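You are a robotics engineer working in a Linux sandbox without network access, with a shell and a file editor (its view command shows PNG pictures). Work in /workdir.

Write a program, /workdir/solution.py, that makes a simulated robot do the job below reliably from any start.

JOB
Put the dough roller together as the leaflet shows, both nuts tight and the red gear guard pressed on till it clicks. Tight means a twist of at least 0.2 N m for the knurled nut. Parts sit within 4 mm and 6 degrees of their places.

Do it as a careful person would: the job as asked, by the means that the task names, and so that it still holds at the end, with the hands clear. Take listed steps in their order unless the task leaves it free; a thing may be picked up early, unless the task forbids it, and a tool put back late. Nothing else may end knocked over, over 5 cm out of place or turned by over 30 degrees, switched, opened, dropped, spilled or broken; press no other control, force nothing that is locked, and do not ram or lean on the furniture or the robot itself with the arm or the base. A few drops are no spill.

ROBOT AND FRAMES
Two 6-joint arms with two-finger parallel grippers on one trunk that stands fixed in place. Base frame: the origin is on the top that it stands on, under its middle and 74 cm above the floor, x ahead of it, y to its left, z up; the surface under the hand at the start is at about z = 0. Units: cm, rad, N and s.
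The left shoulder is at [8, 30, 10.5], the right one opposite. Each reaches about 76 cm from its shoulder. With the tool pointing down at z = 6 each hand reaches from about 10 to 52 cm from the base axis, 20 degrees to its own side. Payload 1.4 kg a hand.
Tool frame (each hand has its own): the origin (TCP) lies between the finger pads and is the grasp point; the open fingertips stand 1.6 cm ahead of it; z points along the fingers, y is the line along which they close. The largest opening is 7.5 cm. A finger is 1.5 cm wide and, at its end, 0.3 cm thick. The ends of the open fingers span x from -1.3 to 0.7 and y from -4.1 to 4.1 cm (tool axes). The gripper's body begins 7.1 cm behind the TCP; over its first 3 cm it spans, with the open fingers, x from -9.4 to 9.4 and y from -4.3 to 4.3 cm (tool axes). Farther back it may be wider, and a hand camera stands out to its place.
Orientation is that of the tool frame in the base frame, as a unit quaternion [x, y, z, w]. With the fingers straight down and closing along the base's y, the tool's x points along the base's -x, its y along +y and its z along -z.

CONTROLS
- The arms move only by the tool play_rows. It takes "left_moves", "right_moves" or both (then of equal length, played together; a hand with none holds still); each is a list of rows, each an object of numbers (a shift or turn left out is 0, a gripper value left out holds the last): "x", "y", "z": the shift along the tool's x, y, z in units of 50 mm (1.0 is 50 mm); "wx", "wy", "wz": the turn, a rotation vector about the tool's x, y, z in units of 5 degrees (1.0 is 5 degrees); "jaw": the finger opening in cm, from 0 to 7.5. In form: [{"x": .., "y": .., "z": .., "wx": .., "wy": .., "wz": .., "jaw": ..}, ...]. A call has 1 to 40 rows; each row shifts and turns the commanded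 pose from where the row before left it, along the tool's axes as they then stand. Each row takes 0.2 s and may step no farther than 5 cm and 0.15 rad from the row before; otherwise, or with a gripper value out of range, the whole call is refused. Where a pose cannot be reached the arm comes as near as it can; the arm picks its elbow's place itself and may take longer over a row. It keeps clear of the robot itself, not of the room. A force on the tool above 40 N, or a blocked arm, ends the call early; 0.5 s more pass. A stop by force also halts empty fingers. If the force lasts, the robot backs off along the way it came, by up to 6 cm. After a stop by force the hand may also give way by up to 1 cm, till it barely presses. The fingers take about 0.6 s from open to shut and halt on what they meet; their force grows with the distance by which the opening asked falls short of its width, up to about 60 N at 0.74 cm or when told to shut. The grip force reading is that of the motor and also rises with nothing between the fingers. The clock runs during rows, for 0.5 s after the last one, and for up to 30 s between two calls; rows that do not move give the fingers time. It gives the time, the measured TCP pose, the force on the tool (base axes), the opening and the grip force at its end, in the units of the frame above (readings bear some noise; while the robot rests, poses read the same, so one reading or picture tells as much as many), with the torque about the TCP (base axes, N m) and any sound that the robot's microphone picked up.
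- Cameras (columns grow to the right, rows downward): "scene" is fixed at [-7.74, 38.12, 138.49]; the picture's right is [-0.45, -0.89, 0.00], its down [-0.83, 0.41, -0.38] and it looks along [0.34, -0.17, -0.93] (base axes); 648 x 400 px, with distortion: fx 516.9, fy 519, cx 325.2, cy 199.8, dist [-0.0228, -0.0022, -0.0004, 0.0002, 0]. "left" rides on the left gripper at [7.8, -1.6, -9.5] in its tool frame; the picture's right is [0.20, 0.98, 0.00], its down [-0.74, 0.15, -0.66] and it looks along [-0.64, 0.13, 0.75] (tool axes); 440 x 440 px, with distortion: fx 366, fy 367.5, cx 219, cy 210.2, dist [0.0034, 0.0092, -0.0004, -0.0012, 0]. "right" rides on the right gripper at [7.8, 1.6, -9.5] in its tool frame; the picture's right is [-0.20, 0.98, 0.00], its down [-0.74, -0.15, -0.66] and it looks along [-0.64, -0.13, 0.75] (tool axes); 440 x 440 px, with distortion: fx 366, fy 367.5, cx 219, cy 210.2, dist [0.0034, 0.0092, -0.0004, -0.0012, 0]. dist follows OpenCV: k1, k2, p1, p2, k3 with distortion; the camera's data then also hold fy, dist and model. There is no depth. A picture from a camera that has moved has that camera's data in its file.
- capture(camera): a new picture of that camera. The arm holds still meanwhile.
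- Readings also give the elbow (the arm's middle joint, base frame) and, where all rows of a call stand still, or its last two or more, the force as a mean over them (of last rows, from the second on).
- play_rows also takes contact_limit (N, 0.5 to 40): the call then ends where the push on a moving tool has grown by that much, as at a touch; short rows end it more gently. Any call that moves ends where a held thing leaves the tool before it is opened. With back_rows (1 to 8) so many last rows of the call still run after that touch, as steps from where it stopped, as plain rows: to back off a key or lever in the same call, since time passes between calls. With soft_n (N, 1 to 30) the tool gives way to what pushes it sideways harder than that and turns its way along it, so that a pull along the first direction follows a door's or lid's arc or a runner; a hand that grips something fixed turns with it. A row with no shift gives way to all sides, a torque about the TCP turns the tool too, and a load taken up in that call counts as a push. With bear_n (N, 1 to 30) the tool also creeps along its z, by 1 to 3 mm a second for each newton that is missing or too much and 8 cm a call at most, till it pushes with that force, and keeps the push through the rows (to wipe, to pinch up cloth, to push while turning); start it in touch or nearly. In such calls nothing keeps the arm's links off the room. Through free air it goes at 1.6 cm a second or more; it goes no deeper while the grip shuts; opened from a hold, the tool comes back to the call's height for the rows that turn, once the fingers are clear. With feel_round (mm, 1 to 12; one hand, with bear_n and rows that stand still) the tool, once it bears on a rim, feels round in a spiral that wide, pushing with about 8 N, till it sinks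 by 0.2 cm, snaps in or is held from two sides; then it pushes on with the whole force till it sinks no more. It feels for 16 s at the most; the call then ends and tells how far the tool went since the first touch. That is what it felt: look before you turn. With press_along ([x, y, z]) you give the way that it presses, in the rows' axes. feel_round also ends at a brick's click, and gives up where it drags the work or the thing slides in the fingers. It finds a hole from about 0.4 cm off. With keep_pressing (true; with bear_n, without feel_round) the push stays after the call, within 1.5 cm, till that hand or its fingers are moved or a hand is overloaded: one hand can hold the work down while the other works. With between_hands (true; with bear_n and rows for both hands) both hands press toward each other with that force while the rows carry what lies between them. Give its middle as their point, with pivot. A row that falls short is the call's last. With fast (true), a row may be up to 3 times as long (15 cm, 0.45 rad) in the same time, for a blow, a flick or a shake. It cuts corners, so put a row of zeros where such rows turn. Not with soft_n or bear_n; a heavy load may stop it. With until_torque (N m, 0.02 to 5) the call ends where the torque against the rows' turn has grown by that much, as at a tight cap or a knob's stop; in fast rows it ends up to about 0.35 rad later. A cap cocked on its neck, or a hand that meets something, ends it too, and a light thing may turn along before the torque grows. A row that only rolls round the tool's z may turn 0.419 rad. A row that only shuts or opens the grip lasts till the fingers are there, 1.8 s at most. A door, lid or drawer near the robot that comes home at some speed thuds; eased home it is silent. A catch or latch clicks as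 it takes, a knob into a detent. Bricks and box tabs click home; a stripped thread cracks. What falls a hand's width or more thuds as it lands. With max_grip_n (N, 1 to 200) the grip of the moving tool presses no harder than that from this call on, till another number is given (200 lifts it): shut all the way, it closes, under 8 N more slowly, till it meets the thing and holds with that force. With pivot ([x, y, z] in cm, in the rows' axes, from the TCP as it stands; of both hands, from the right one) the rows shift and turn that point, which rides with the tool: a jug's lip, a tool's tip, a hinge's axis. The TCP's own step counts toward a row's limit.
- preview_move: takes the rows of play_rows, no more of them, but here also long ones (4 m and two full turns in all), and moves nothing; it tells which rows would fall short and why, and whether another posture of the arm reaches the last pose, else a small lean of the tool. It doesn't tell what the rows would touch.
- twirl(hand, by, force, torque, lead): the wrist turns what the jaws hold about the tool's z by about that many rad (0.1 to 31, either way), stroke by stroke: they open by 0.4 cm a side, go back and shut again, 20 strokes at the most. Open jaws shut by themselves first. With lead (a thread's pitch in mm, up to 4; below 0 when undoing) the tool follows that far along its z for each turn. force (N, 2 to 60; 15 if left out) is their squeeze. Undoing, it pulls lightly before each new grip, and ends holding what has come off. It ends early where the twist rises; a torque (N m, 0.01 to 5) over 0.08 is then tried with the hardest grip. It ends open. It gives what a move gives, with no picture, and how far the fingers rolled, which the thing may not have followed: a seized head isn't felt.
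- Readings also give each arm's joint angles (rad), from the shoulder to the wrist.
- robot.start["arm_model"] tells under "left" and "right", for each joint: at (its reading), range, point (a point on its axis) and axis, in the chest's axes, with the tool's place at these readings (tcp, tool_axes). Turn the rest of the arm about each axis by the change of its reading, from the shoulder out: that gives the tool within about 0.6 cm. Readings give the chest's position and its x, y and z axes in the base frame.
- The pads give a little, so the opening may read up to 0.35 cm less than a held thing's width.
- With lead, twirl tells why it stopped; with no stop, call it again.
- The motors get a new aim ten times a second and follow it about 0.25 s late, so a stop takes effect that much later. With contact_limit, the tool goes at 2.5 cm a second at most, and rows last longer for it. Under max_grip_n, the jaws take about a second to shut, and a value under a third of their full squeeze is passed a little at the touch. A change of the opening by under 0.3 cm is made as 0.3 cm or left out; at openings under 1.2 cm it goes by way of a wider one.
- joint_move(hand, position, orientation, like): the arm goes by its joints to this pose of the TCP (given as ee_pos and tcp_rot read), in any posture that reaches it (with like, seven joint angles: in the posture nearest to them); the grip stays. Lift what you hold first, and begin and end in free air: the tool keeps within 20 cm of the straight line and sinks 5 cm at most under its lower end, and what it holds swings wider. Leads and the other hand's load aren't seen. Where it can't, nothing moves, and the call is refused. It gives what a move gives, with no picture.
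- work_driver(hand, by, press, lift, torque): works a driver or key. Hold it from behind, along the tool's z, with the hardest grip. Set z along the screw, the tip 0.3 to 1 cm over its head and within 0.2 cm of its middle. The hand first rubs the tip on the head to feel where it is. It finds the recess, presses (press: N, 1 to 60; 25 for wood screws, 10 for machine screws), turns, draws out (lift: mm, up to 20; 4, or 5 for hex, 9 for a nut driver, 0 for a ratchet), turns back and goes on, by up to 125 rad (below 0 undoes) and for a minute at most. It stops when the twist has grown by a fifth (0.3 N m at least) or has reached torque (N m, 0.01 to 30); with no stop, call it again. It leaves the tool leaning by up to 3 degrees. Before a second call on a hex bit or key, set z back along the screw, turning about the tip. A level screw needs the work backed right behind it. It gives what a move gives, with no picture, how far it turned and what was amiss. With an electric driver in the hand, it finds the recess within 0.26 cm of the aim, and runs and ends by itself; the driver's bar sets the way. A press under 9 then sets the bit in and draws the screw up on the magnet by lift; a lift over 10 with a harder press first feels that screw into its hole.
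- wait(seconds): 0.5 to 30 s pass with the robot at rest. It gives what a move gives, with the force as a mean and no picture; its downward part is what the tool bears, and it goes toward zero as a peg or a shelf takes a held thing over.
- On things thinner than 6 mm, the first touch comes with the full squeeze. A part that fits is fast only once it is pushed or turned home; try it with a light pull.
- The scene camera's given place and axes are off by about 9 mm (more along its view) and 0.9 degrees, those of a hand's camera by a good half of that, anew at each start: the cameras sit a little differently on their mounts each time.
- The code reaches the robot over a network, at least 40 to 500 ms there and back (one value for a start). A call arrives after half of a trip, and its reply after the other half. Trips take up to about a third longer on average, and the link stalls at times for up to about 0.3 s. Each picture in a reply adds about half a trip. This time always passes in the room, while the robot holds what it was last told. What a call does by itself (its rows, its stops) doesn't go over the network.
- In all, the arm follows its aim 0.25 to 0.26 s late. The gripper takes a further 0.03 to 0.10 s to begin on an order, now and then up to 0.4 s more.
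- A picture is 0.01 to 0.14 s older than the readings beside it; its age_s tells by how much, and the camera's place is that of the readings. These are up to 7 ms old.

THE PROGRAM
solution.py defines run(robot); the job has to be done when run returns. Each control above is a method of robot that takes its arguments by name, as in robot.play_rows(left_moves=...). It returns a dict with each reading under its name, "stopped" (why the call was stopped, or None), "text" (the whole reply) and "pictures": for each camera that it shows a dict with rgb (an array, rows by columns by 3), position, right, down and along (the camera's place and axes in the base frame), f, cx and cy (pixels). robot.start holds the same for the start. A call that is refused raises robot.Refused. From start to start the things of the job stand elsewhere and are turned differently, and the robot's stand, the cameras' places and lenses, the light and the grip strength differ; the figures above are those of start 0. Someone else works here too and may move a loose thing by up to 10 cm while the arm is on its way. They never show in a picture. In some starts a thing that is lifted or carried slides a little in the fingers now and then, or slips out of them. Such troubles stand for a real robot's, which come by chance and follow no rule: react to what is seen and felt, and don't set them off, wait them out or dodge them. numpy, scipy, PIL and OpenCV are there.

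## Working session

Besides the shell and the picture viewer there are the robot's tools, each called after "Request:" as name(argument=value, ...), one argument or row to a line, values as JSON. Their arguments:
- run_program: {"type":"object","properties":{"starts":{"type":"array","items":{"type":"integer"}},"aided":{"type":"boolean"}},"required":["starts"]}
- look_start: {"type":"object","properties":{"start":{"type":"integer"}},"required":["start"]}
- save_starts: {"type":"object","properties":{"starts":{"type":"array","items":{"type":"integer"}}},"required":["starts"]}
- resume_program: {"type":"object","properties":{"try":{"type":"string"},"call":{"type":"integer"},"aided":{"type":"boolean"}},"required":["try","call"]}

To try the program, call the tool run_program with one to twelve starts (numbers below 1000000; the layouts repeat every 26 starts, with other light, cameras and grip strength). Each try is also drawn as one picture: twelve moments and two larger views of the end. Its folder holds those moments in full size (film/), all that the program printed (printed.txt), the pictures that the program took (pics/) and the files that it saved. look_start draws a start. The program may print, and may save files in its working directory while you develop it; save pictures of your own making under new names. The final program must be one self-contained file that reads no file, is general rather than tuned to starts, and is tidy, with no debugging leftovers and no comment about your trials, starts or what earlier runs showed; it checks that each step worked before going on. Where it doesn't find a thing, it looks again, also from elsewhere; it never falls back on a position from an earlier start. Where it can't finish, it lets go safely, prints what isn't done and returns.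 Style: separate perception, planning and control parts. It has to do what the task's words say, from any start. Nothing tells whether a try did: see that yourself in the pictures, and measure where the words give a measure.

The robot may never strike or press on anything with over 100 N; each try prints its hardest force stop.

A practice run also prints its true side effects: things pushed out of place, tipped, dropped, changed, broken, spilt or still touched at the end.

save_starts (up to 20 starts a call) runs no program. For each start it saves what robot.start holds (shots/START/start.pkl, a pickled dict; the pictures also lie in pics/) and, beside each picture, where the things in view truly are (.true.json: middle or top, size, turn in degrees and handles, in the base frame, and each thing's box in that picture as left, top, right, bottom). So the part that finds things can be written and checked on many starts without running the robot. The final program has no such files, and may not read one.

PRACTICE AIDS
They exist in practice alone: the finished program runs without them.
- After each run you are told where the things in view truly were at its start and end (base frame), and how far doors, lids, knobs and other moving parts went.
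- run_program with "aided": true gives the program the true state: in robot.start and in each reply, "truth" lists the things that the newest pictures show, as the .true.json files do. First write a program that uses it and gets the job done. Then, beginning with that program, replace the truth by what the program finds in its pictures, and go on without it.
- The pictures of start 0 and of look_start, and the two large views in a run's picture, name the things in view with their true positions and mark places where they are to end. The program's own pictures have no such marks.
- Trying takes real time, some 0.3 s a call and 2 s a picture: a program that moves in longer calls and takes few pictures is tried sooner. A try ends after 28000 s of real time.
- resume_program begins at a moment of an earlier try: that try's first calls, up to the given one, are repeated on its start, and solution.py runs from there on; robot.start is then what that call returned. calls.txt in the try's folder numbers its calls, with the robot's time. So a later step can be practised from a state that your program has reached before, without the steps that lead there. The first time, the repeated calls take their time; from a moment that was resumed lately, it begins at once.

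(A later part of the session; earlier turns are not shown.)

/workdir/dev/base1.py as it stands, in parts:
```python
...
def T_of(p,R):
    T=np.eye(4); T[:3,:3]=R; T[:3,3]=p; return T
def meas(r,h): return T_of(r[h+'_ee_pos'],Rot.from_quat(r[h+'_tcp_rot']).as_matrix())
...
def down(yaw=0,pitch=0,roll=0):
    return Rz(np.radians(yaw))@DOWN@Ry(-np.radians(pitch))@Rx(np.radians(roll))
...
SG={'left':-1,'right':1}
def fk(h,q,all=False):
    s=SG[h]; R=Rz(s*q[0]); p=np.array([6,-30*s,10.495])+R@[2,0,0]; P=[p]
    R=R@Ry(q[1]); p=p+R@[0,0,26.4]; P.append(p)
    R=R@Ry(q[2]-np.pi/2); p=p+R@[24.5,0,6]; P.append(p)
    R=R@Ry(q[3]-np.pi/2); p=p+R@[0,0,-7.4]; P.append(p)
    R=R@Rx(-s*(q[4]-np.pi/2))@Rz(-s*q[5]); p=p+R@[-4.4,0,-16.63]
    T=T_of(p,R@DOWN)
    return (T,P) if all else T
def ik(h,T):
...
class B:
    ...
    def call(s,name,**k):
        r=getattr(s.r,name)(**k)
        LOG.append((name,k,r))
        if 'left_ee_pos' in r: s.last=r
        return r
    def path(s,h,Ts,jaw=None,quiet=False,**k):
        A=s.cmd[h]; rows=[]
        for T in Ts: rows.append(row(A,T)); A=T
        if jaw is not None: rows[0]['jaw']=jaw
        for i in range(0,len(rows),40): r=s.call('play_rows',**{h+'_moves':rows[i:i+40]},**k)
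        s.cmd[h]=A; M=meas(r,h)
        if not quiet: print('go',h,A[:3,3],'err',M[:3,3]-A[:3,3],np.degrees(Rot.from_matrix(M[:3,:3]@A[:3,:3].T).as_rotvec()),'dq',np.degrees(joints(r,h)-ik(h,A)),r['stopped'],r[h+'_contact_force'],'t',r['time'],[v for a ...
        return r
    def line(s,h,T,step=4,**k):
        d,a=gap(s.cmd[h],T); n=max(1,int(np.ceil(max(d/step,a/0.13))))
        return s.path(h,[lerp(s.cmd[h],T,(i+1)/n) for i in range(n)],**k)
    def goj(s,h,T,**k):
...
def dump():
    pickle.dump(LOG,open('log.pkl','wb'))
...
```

View /tmp/a.png

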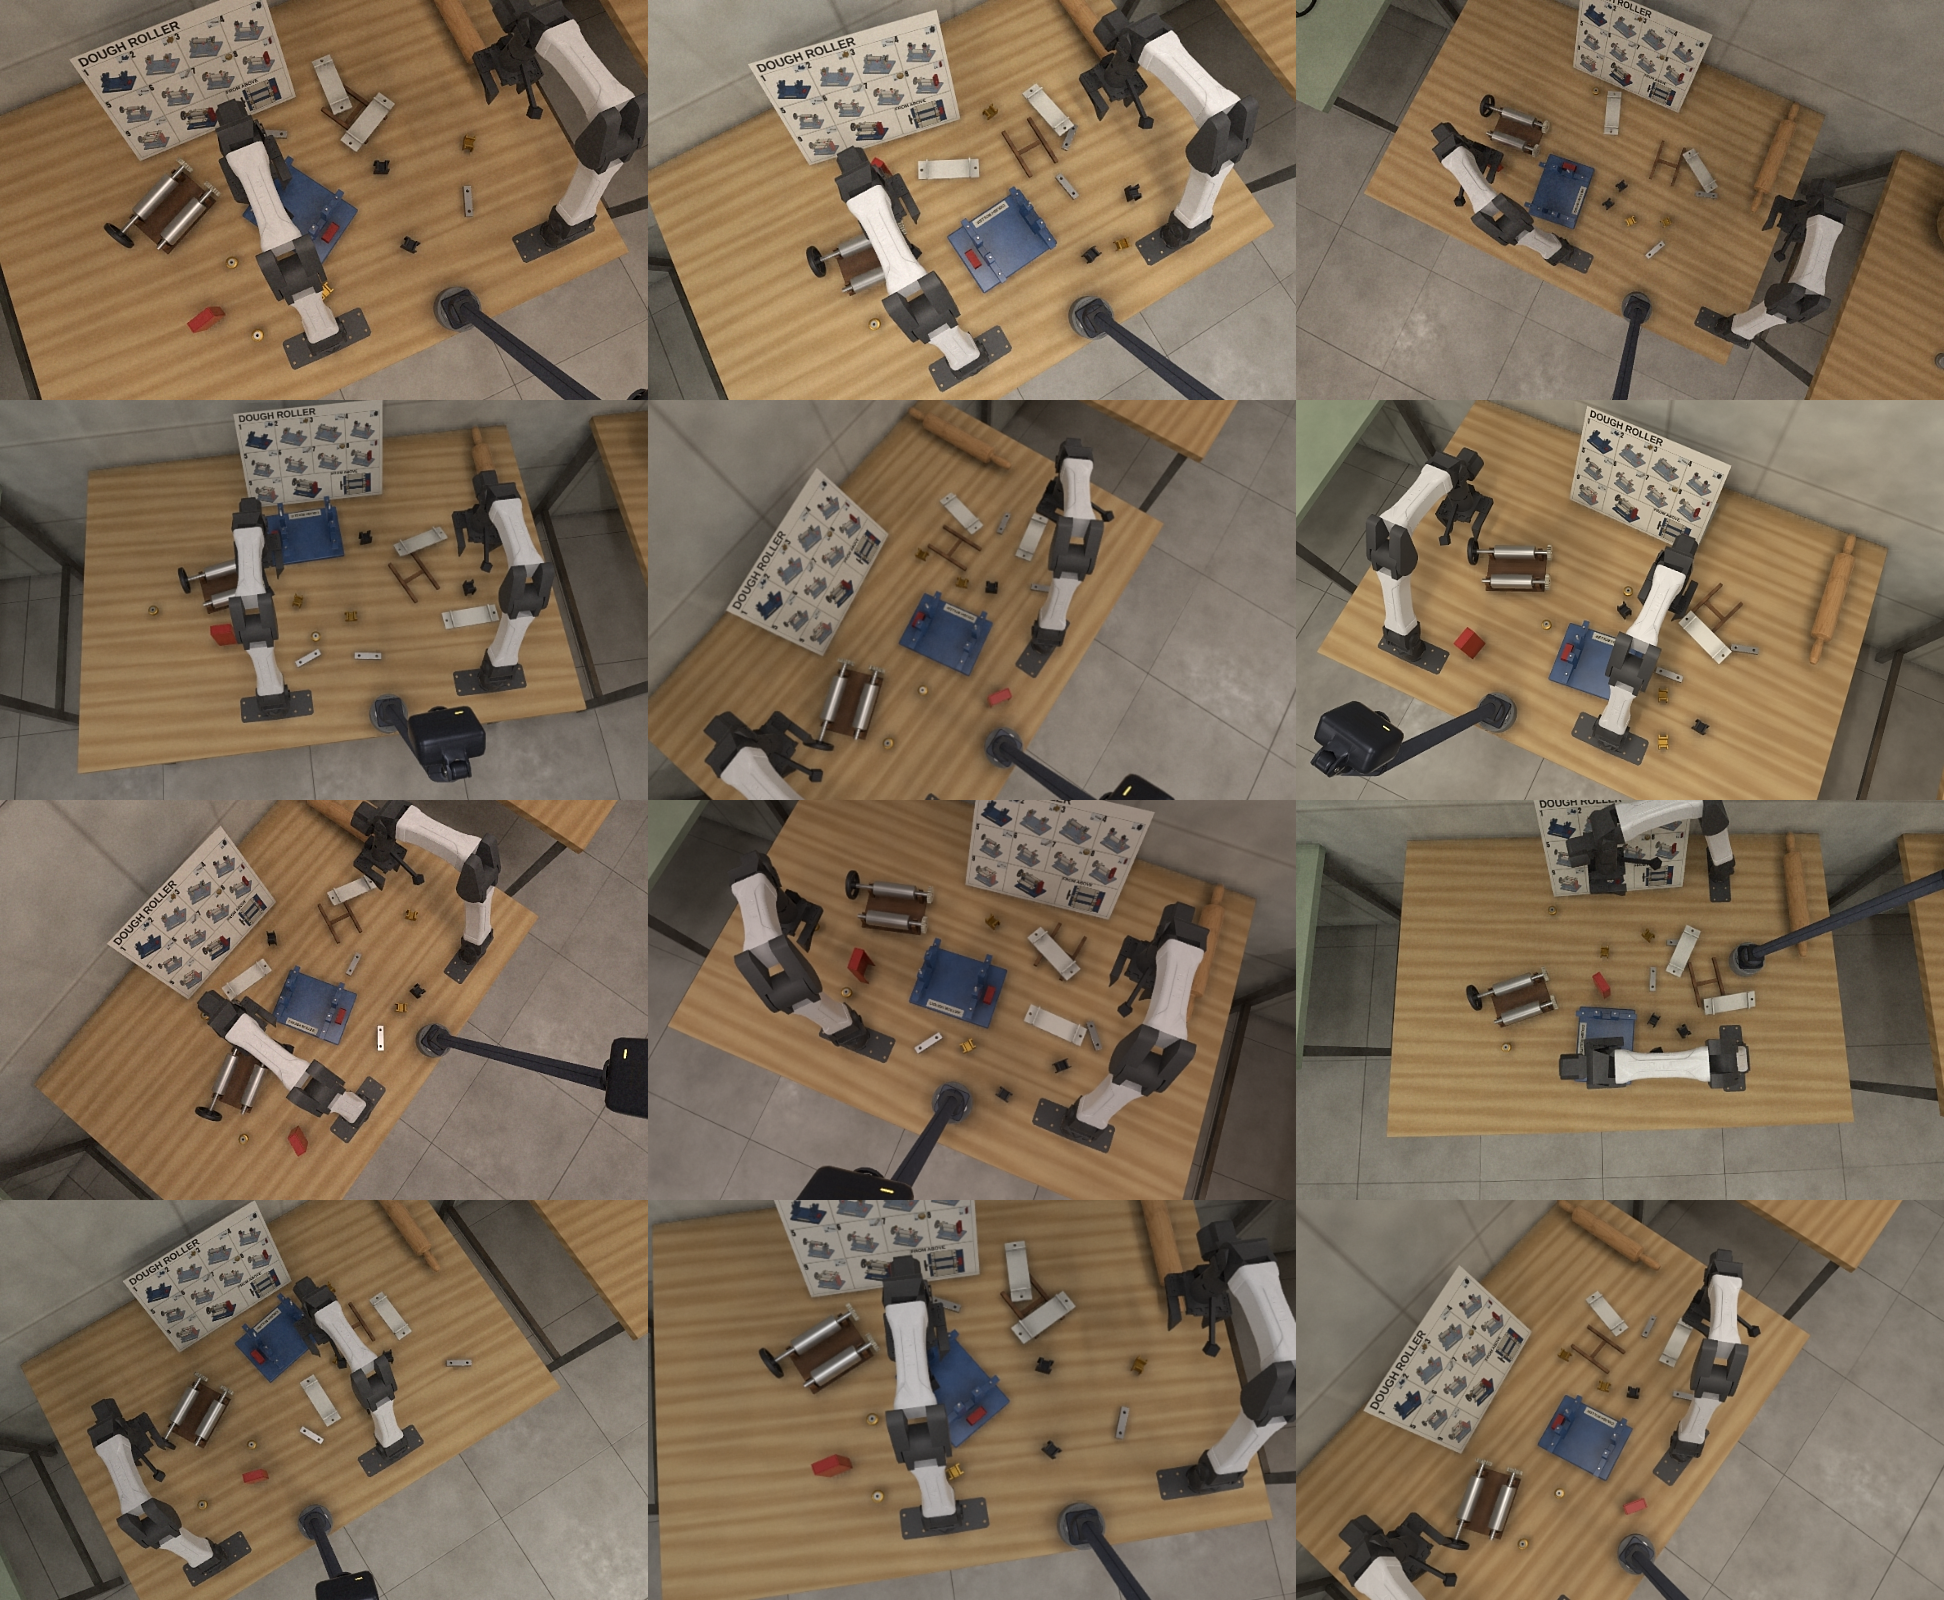

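```bash
cd /workdir && cat > exp/e6.py <<'E'
def run(robot):
    b=B(robot); th=robot.start['truth']
    try:
        for h in ('left','right'):
            b.goj(h,T_of([38,-30*SG[h],24],down(0,30)),quiet=True)
        h='right'; T0=T_of([34,-30,22],down(10,22)); q0=ik(h,T0)
        b.goj(h,T0,quiet=True)
        def rep(tag): print(tag,np.degrees(ik(h,meas(b.last,h))-ik(h,b.cmd[h])),meas(b.last,h)[:3,3]-b.cmd[h][:3,3],b.last['time'],b.last[h+'_contact_force'])
        for s in (0,1,2,3,4,5,6,8,12,11,10,9,8,7,6,4,2,0,-4):
            b.path(h,[fk(h,q0+np.radians(0.25*s)*np.array([1,1,-1,1,1,1]))],quiet=True); rep(s)
        b.call('wait',seconds=3); rep('wait')
        for amp in (1.0,2.0):
          for rept in (1,2):
            for sg in (1,-1):
                b.path(h,[fk(h,q0+np.radians(3*sg)*np.array([1,1,-1,1,1,1]))],quiet=True)
                b.path(h,[fk(h,q0+np.radians(amp*a*sg)*np.array([1,1,-1,1,1,1])) for a in (-1,.8,-.65,.5,-.4,.3,-.2,.1,0) for _ in range(rept)],quiet=True); rep(('dither',amp,rept,sg))
        # touch the table
        best=max(((min(np.hypot(x-t['centre'][0],y-t['centre'][1])-max(t['size'][:2])/2 for t in th),x,y) for x in range(24,42,2) for y in range(-40,-20,2)))
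        print(best); _,x,y=best
        b.goj(h,T_of([x,y,14],down(0,0)),quiet=True,jaw=0); b.line(h,T_of([x,y,4],down(0,0)),quiet=True); rep('low')
        for lim in (3,8):
            r=b.line(h,T_of([x,y,0],down(0,0)),step=0.25,quiet=True,contact_limit=lim); print(r['text'][:600]); rep('touch')
            r=b.call('play_rows',**{h+'_moves':[{},{},{}]}); rep('still'); print(r[h+'_ee_pos'],r.get(h+'_mean force'))
            r=b.call('preview_move',**{h+'_moves':[{'z':-0.6}]}); print(r)
            r=b.call('play_rows',**{h+'_moves':[{'z':-0.6}]}); print('up3',r[h+'_ee_pos'],r[h+'_tcp_rot'])
            r=b.call('joint_move',hand=h,position=[x,y,4],orientation=list(Rot.from_matrix(down()).as_quat())); b.cmd[h]=T_of([x,y,4],down()); rep('jm')
        r=b.call('play_rows',**{h+'_moves':[{}]*15},bear_n=5); print(r['text'][:500]); rep('bear')
        r=b.call('play_rows',**{h+'_moves':[{},{},{}]}); rep('still'); print(r[h+'_ee_pos'],r.get(h+'_mean force'))
        r=b.call('play_rows',**{h+'_moves':[{'z':-0.6}]}); print('up3',r[h+'_ee_pos'],r[h+'_tcp_rot'])
    finally: dump()
E
cat dev/base1.py exp/e6.py > solution.py
```

```text
(no output)
```

Request:
run_program(
  starts=[0,2,5],
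  aided=true,
)

```text
start 0: the program ran to its end; ended at 78 s after 54 calls; force stops 0; side effects: none; picture: runs/010_start0/film.png
truly, at the start (base frame, cm): roller frame middle [27.2, 17.2, 6.9], turned 6.0 degrees; short bearing middle [44.7, 8.1, 1.2], turned 172.0 degrees; tall bearing middle [12.9, -16.4, 2.1], turned 131.0 degrees; bearing cap middle [31.6, -13.8, 0.6], turned 146.0 degrees; short bearing middle [36.9, -27.8, 1.2], turned 112.0 degrees; tall bearing middle [38.7, -19.5, 2.1], turned 130.0 degrees; bearing cap middle [28.9, -0.5, 0.6], turned 78.0 degrees; plain roll middle [44.7, 39.1, 4.6], turned -78.0 degrees; handwheel roll middle [53.0, 43.2, 4.6], turned -78.0 degrees; feed plate middle [60.1, -13.0, 0.9], turned -74.0 degrees; feed plate middle [56.2, 12.6, 0.9], turned 168.0 degrees; knurled nut middle [17.9, 0.3, 0.9], turned -168.0 degrees; knurled nut middle [24.3, 39.5, 0.9], turned -46.0 degrees; gear guard middle [20.7, 52.4, 6.0], turned -96.0 degrees; roll rest middle [49.0, 41.1, 2.4], turned -78.0 degrees; plate rest middle [48.4, -10.3, 0.6], turned -85.0 degrees
truly, at the end (base frame, cm): roller frame middle [27.2, 17.2, 6.9], turned 6.0 degrees; short bearing middle [44.7, 8.1, 1.2], turned 172.0 degrees; tall bearing middle [12.9, -16.4, 2.1], turned 131.0 degrees; bearing cap middle [31.6, -13.8, 0.6], turned 146.0 degrees; short bearing middle [36.9, -27.8, 1.2], turned 112.0 degrees; tall bearing middle [38.7, -19.5, 2.1], turned 130.0 degrees; bearing cap middle [28.9, -0.5, 0.6], turned 78.0 degrees; plain roll middle [44.7, 39.1, 4.6], turned -78.0 degrees; handwheel roll middle [53.0, 43.2, 4.6], turned -78.0 degrees; feed plate middle [60.1, -13.0, 0.9], turned -74.0 degrees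; feed plate middle [56.2, 12.6, 0.9], turned 168.0 degrees; knurled nut middle [17.9, 0.3, 0.9], turned -168.0 degrees; knurled nut middle [24.3, 39.5, 0.9], turned -46.0 degrees; gear guard middle [20.7, 52.4, 6.0], turned -96.0 degrees; roll rest middle [49.0, 41.1, 2.4], turned -78.0 degrees; plate rest middle [48.4, -10.3, 0.6], turned -85.0 degrees
 1.2]}, {'name': 'short bearing', 'centre': [36.9, -27.8, 1.2], 'size': [2.4, 3.6, 2.4], 'yaw': 112.0, 'tilt': 0, 'foot_top_z': [0.0, 2.4]}, {'name': 'tall bearing', 'centre': [38.7, -19.5, 2.1], 'size': [2.4, 3.6, 4.2], 'yaw': 130.0, 'tilt': 0, 'foot_top_z': [0.0, 4.2]}, {'name': 'bearing cap', 'centre': [28.9, -0.5, 0.6], 'size': [1.8, 7.6, 1.2], 'yaw': 78.0, 'tilt': 0, 'foot_top_z': [0.0, 1.2]}, {'name': 'plain roll', 'centre': [44.7, 39.1, 4.6], 'size': [19.1, 4.1, 4.1], 'yaw': -78.0, 'tilt': 11, 'foot_top_z': [2.2, 7.0]}, {'name': 'handwheel roll', 'centre': [53.0, 43.2, 4.6], 'size': [23.6, 8.0, 8.0], 'yaw': -78.0, 'tilt': 11, 'foot_top_z': [-0.1, 9.3]}, {'name': 'feed plate', 'centre': [60.1, -13.0, 0.9], 'size': [16.0, 5.0, 1.8], 'yaw': -74.0, 'tilt': 0, 'foot_top_z': [0.0, 1.8]}, {'name': 'feed plate', 'centre': [56.2, 12.6, 0.9], 'size': [16.0, 5.0, 1.8], 'yaw': 168.0, 'tilt': 0, 'foot_top_z': [0.0, 1.8]}, {'name': 'knurled nut', 'centre': [17.9, 0.3, 0.9], 'size': [2.7, 2.7, 1.7], 'yaw': -168.0, 'tilt': 0, 'foot_top_z': [0.0, 1.7]}, {'name': 'knurled nut', 'centre': [24.3, 39.5, 0.9], 'size': [2.7, 2.7, 1.7], 'yaw': -46.0, 'tilt': 0, 'foot_top_z': [0.0, 1.7]}, {'name': 'gear guard', 'centre': [20.7, 52.4, 6.0], 'size': [2.5, 5.6, 11.9], 'yaw': -96.0, 'tilt': 0, 'foot_top_z': [0.0, 11.9]}, {'name': 'roll rest', 'centre': [49.0, 41.1, 2.4], 'size': [17.0, 12.0, 4.8], 'yaw': -78.0, 'tilt': 0, 'foot_top_z': [0.0,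 4.8]}, {'name': 'plate rest', 'centre': [48.4, -10.3, 0.6], 'size': [9.0, 14.4, 1.2], 'yaw': -85.0, 'tilt': 0, 'foot_top_z': [0.0, 1.2]}], 'pictures': {}}
up3 [23.78, -39.95, 4.33] [-0.001, 1.0, 0.001, 0.001]
jm [ 0.07 -0.47 -0.02  0.03 -0.08 -0.16] [0.07 0.01 0.16] 72.3 [0.1, 0.3, 1.5]
time: 75.9
left_ee_pos: [37.9, 30.03, 23.93]
left_tcp_rot: [0.002, 0.967, -0.001, 0.254]
left_contact_force: [-0.2, -0.3, -0.5]
left_mean force: [0.2, -0.01, 0.12]
left_wrist_torque: [0.01, 0.01, -0.01]
left_opening: 7.49
left_grasp_force: 0.0
left_joint angles: [-0.002, -0.045, 0.0, 1.443, 1.229, 1.569, -0.003]
left_elbow: [6.79, 30.0, 36.91]
right_ee_pos: [24.07, -40.02, 1.64]
right_tcp_rot: [-0.002, 1.0, 0.0, 0.003]
right_contact_force: [0.8, 0.0, 7.2]
right_mean force: [-0.1, -0.02, 4.35]
ri
bear [-0.03  2.07  3.76 -6.15 -0.14 -0.26] [ 0.07 -0.02 -2.36] 75.9 [0.8, 0.0, 7.2]
still [-0.03  2.07  3.76 -6.15 -0.14 -0.26] [ 0.07 -0.02 -2.36] 77.1 [-0.6, -1.1, 6.1]
[24.07, -40.02, 1.64] [0.4, -0.12, 6.19]
up3 [23.92, -39.98, 3.85] [-0.001, 1.0, 0.002, -0.001]

start 2: the program ran to its end; ended at 80 s after 54 calls; force stops 0; side effects: none; picture: runs/010_start2/film.png
truly, at the start (base frame, cm): roller frame middle [26.8, 9.1, 6.9], turned 94.0 degrees; short bearing middle [10.8, -16.8, 1.2], turned 168.0 degrees; tall bearing middle [12.5, -8.3, 2.1], turned 11.0 degrees; bearing cap middle [30.5, -12.8, 0.6], turned 98.0 degrees; short bearing middle [58.2, -5.7, 1.2], turned -170.0 degrees; tall bearing middle [20.4, -26.3, 2.1], turned 69.0 degrees; bearing cap middle [41.7, -20.7, 0.6], turned 36.0 degrees; plain roll middle [33.7, 39.2, 4.6], turned -96.0 degrees; handwheel roll middle [42.9, 40.4, 4.6], turned -96.0 degrees; feed plate middle [51.3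, -19.7, 1.5], turned 7.0 degrees; feed plate middle [49.9, 11.8, 0.9], turned -117.0 degrees; knurled nut middle [24.4, 46.3, 0.9], turned 149.0 degrees; gear guard middle [55.3, 28.5, 6.0], turned 31.0 degrees; roll rest middle [38.4, 39.7, 2.4], turned -96.0 degrees; plate rest middle [44.6, -10.0, 0.6], turned -90.0 degrees; rolling pin middle [66.6, -43.0, 2.8], turned 0.0 degrees
truly, at the end (base frame, cm): roller frame middle [26.8, 9.1, 6.9], turned 94.0 degrees; short bearing middle [10.8, -16.8, 1.2], turned 168.0 degrees; tall bearing middle [12.5, -8.3, 2.1], turned 11.0 degrees; bearing cap middle [30.5, -12.8, 0.6], turned 98.0 degrees; short bearing middle [58.2, -5.7, 1.2], turned -170.0 degrees; tall bearing middle [20.4, -26.3, 2.1], turned 69.0 degrees; bearing cap middle [41.7, -20.7, 0.6], turned 36.0 degrees; plain roll middle [33.7, 39.2, 4.6], turned -96.0 degrees; handwheel roll middle [42.9, 40.4, 4.6], turned -96.0 degrees; feed plate middle [51.3, -19.7, 1.5], turned 7.0 degrees; feed plate middle [49.9, 11.8, 0.9], turned -117.0 degrees; knurled nut middle [24.4, 46.3, 0.9], turned 149.0 degrees; gear guard middle [55.3, 28.5, 6.0], turned 31.0 degrees; roll rest middle [38.4, 39.7, 2.4], turned -96.0 degrees; plate rest middle [44.6, -10.0, 0.6], turned -90.0 degrees; rolling pin middle [66.6, -43.0, 2.8], turned 0.0 degrees
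 -5.7, 1.2], 'size': [2.4, 3.6, 2.4], 'yaw': -170.0, 'tilt': 0, 'foot_top_z': [0.0, 2.4]}, {'name': 'tall bearing', 'centre': [20.4, -26.3, 2.1], 'size': [2.4, 3.6, 4.2], 'yaw': 69.0, 'tilt': 0, 'foot_top_z': [0.0, 4.2]}, {'name': 'bearing cap', 'centre': [41.7, -20.7, 0.6], 'size': [1.8, 7.6, 1.2], 'yaw': 36.0, 'tilt': 0, 'foot_top_z': [0.0, 1.2]}, {'name': 'plain roll', 'centre': [33.7, 39.2, 4.6], 'size': [19.1, 4.1, 4.1], 'yaw': -96.0, 'tilt': 11, 'foot_top_z': [2.2, 7.0]}, {'name': 'handwheel roll', 'centre': [42.9, 40.4, 4.6], 'size': [23.6, 8.0, 8.0], 'yaw': -96.0, 'tilt': 11, 'foot_top_z': [-0.1, 9.3]}, {'name': 'feed plate', 'centre': [51.3, -19.7, 1.5], 'size': [16.0, 5.0, 1.8], 'yaw': 7.0, 'tilt': 4, 'foot_top_z': [0.0, 3.1]}, {'name': 'feed plate', 'centre': [49.9, 11.8, 0.9], 'size': [16.0, 5.0, 1.8], 'yaw': -117.0, 'tilt': 0, 'foot_top_z': [0.0, 1.8]}, {'name': 'knurled nut', 'centre': [24.4, 46.3, 0.9], 'size': [2.7, 2.7, 1.7], 'yaw': 149.0, 'tilt': 0, 'foot_top_z': [0.0, 1.7]}, {'name': 'gear guard', 'centre': [55.3, 28.5, 6.0], 'size': [2.5, 5.6, 11.9], 'yaw': 31.0, 'tilt': 0, 'foot_top_z': [0.0, 11.9]}, {'name': 'roll rest', 'centre': [38.4, 39.7, 2.4], 'size': [17.0, 12.0, 4.8], 'yaw': -96.0, 'tilt': 0, 'foot_top_z': [0.0, 4.8]}, {'name': 'plate rest', 'centre': [44.6, -10.0, 0.6], 'size': [9.0, 14.4, 1.2], 'yaw': -90.0, 'tilt': 0, 'foot_top_z': [0.0, 1.2]}, {'name': 'rolling pin', 'centre': [66.6, -43.0, 2.8], 'size': [42.0, 5.5, 5.5], 'yaw': 0.0, 'tilt': 0, 'foot_top_z': [0.0, 5.5], 'handles': [[49.6, -43.0, 2.8], [83.6, -43.0, 2.8]]}], 'pictures': {}}
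up3 [29.98, -39.91, 4.4] [-0.001, 1.0, 0.002, -0.003]
jm [-0.01 -0.09 -0.13  0.15 -0.15 -0.12] [0.03 0.02 0.09] 73.6 [1.5, -0.5, 1.7]
time: 77.3
left_ee_pos: [37.89, 29.89, 24.01]
left_tcp_rot: [0.001, 0.967, -0.002, 0.255]
left_contact_force: [-0.3, -0.4, 0.9]
left_mean force: [0.11, -0.17, -0.11]
left_wrist_torque: [0.0, -0.02, 0.01]
left_opening: 7.5
left_grasp_force: 0.0
left_joint angles: [0.002, -0.045, 0.0, 1.44, 1.232, 1.567, 0.002]
left_elbow: [6.81, 30.02, 36.91]
right_ee_pos: [30.07, -39.98, 1.59]
right_tcp_rot: [-0.001, 1.0, 0.001, 0.002]
right_contact_force: [0.9, 0.3, 7.1]
right_mean force: [0.39, 0.12, 3.98]
rig
bear [-0.01  1.99  3.48 -5.65 -0.18 -0.12] [ 0.07  0.02 -2.41] 77.3 [0.9, 0.3, 7.1]
still [-0.01  1.98  3.47 -5.63 -0.18 -0.12] [ 0.07  0.02 -2.4 ] 78.6 [1.3, 0.1, 6.0]
[30.07, -39.98, 1.6] [0.84, -0.41, 6.66]
up3 [29.79, -39.86, 3.56] [-0.001, 1.0, 0.003, -0.005]

start 5: the program ran to its end; ended at 72 s after 53 calls; force stops 0; side effects: none; picture: runs/010_start5/film.png
truly, at the start (base frame, cm): roller frame middle [56.4, 17.0, 6.9], turned 92.0 degrees; short bearing middle [35.5, 21.1, 1.2], turned 67.0 degrees; tall bearing middle [52.9, -1.5, 2.1], turned -175.0 degrees; bearing cap middle [18.2, 19.9, 0.6], turned -157.0 degrees; short bearing middle [28.9, 6.2, 1.2], turned 177.0 degrees; tall bearing middle [33.0, -29.5, 2.1], turned -87.0 degrees; bearing cap middle [16.7, 3.0, 0.6], turned -9.0 degrees; plain roll middle [38.2, 38.6, 4.6], turned -79.0 degrees; handwheel roll middle [46.7, 42.5, 4.6], turned -79.0 degrees; feed plate middle [24.7, -28.4, 0.9], turned 92.0 degrees; feed plate middle [50.2, -18.1, 1.6], turned 106.0 degrees; knurled nut middle [24.2, 17.0, 0.9], turned -66.0 degrees;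 knurled nut middle [37.9, 63.5, 0.9], turned 98.0 degrees; gear guard middle [26.3, 42.1, 6.0], turned -179.0 degrees; roll rest middle [42.6, 40.5, 2.4], turned -79.0 degrees; plate rest middle [39.2, -14.2, 0.6], turned -66.0 degrees
truly, at the end (base frame, cm): roller frame middle [56.4, 17.0, 6.9], turned 92.0 degrees; short bearing middle [35.5, 21.1, 1.2], turned 67.0 degrees; tall bearing middle [52.9, -1.5, 2.1], turned -175.0 degrees; bearing cap middle [18.2, 19.9, 0.6], turned -157.0 degrees; short bearing middle [28.9, 6.2, 1.2], turned 177.0 degrees; tall bearing middle [33.0, -29.5, 2.1], turned -87.0 degrees; bearing cap middle [16.7, 3.0, 0.6], turned -9.0 degrees; plain roll middle [38.2, 38.6, 4.6], turned -79.0 degrees; handwheel roll middle [46.7, 42.5, 4.6], turned -79.0 degrees; feed plate middle [24.7, -28.4, 0.9], turned 92.0 degrees; feed plate middle [50.2, -18.1, 1.6], turned 106.0 degrees; knurled nut middle [24.2, 17.0, 0.9], turned -66.0 degrees; knurled nut middle [37.9, 63.5, 0.9], turned 98.0 degrees; gear guard middle [26.3, 42.1, 6.0], turned -179.0 degrees; plate rest middle [39.2, -14.2, 0.6], turned -66.0 degrees; roll rest middle [42.6, 40.5, 2.4], turned -79.0 degrees
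1.2]}, {'name': 'short bearing', 'centre': [28.9, 6.2, 1.2], 'size': [2.4, 3.6, 2.4], 'yaw': 177.0, 'tilt': 0, 'foot_top_z': [0.0, 2.4]}, {'name': 'tall bearing', 'centre': [33.0, -29.5, 2.1], 'size': [2.4, 3.6, 4.2], 'yaw': -87.0, 'tilt': 0, 'foot_top_z': [0.0, 4.2]}, {'name': 'bearing cap', 'centre': [16.7, 3.0, 0.6], 'size': [1.8, 7.6, 1.2], 'yaw': -9.0, 'tilt': 0, 'foot_top_z': [0.0, 1.2]}, {'name': 'plain roll', 'centre': [38.2, 38.6, 4.6], 'size': [19.1, 4.1, 4.1], 'yaw': -79.0, 'tilt': 11, 'foot_top_z': [2.2, 7.0]}, {'name': 'handwheel roll', 'centre': [46.7, 42.5, 4.6], 'size': [23.6, 8.0, 8.0], 'yaw': -79.0, 'tilt': 11, 'foot_top_z': [-0.1, 9.3]}, {'name': 'feed plate', 'centre': [24.7, -28.4, 0.9], 'size': [16.0, 5.0, 1.8], 'yaw': 92.0, 'tilt': 0, 'foot_top_z': [0.0, 1.8]}, {'name': 'feed plate', 'centre': [50.2, -18.1, 1.6], 'size': [16.0, 5.0, 1.8], 'yaw': 106.0, 'tilt': 17, 'foot_top_z': [0.0, 3.2]}, {'name': 'knurled nut', 'centre': [24.2, 17.0, 0.9], 'size': [2.7, 2.7, 1.7], 'yaw': -66.0, 'tilt': 0, 'foot_top_z': [0.0, 1.7]}, {'name': 'knurled nut', 'centre': [37.9, 63.5, 0.9], 'size': [2.7, 2.7, 1.7], 'yaw': 98.0, 'tilt': 0, 'foot_top_z': [0.0, 1.7]}, {'name': 'gear guard', 'centre': [26.3, 42.1, 6.0], 'size': [2.5, 5.6, 11.9], 'yaw': -179.0, 'tilt': 0, 'foot_top_z': [0.0, 11.9]}, {'name': 'plate rest', 'centre': [39.2, -14.2, 0.6], 'size': [9.0, 14.4, 1.2], 'yaw': -66.0, 'tilt': 0, 'foot_top_z': [0.0, 1.2]}, {'name': 'roll rest', 'centre': [42.6, 40.5, 2.4], 'size': [17.0, 12.0, 4.8], 'yaw': -79.0, 'tilt': 0, 'foot_top_z': [0.0, 4.8]}], 'pictures': {}}
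up3 [40.11, -40.05, 4.41] [-0.002, 1.0, 0.003, -0.003]
jm [-0.02  0.29  0.1   0.02 -0.25 -0.25] [-0.08  0.06 -0.21] 66.7 [2.6, -0.9, 0.5]
time: 70.3
left_ee_pos: [37.95, 29.94, 24.17]
left_tcp_rot: [-0.001, 0.966, -0.001, 0.257]
left_contact_force: [1.2, -0.5, 1.0]
left_mean force: [0.5, 0.11, 0.6]
left_wrist_torque: [-0.02, 0.0, 0.0]
left_opening: 7.5
left_grasp_force: 0.1
left_joint angles: [0.002, -0.045, 0.0, 1.435, 1.232, 1.571, 0.003]
left_elbow: [6.81, 30.0, 36.9]
right_ee_pos: [40.1, -40.0, 1.67]
right_tcp_rot: [-0.002, 1.0, 0.0, 0.004]
right_contact_force: [0.8, 0.1, 6.1]
right_mean force: [1.32, -0.11, 3.76]
right_wrist_
bear [ 0.01  1.12  3.67 -5.23 -0.12 -0.22] [ 0.1   0.   -2.33] 70.3 [0.8, 0.1, 6.1]
still [ 0.04  1.1   3.68 -5.22 -0.12 -0.19] [ 0.1   0.02 -2.32] 71.4 [1.2, -0.9, 5.9]
[40.1, -39.98, 1.68] [1.71, 0.19, 5.55]
up3 [39.85, -40.06, 3.25] [-0.001, 1.0, 0.003, -0.006]
```

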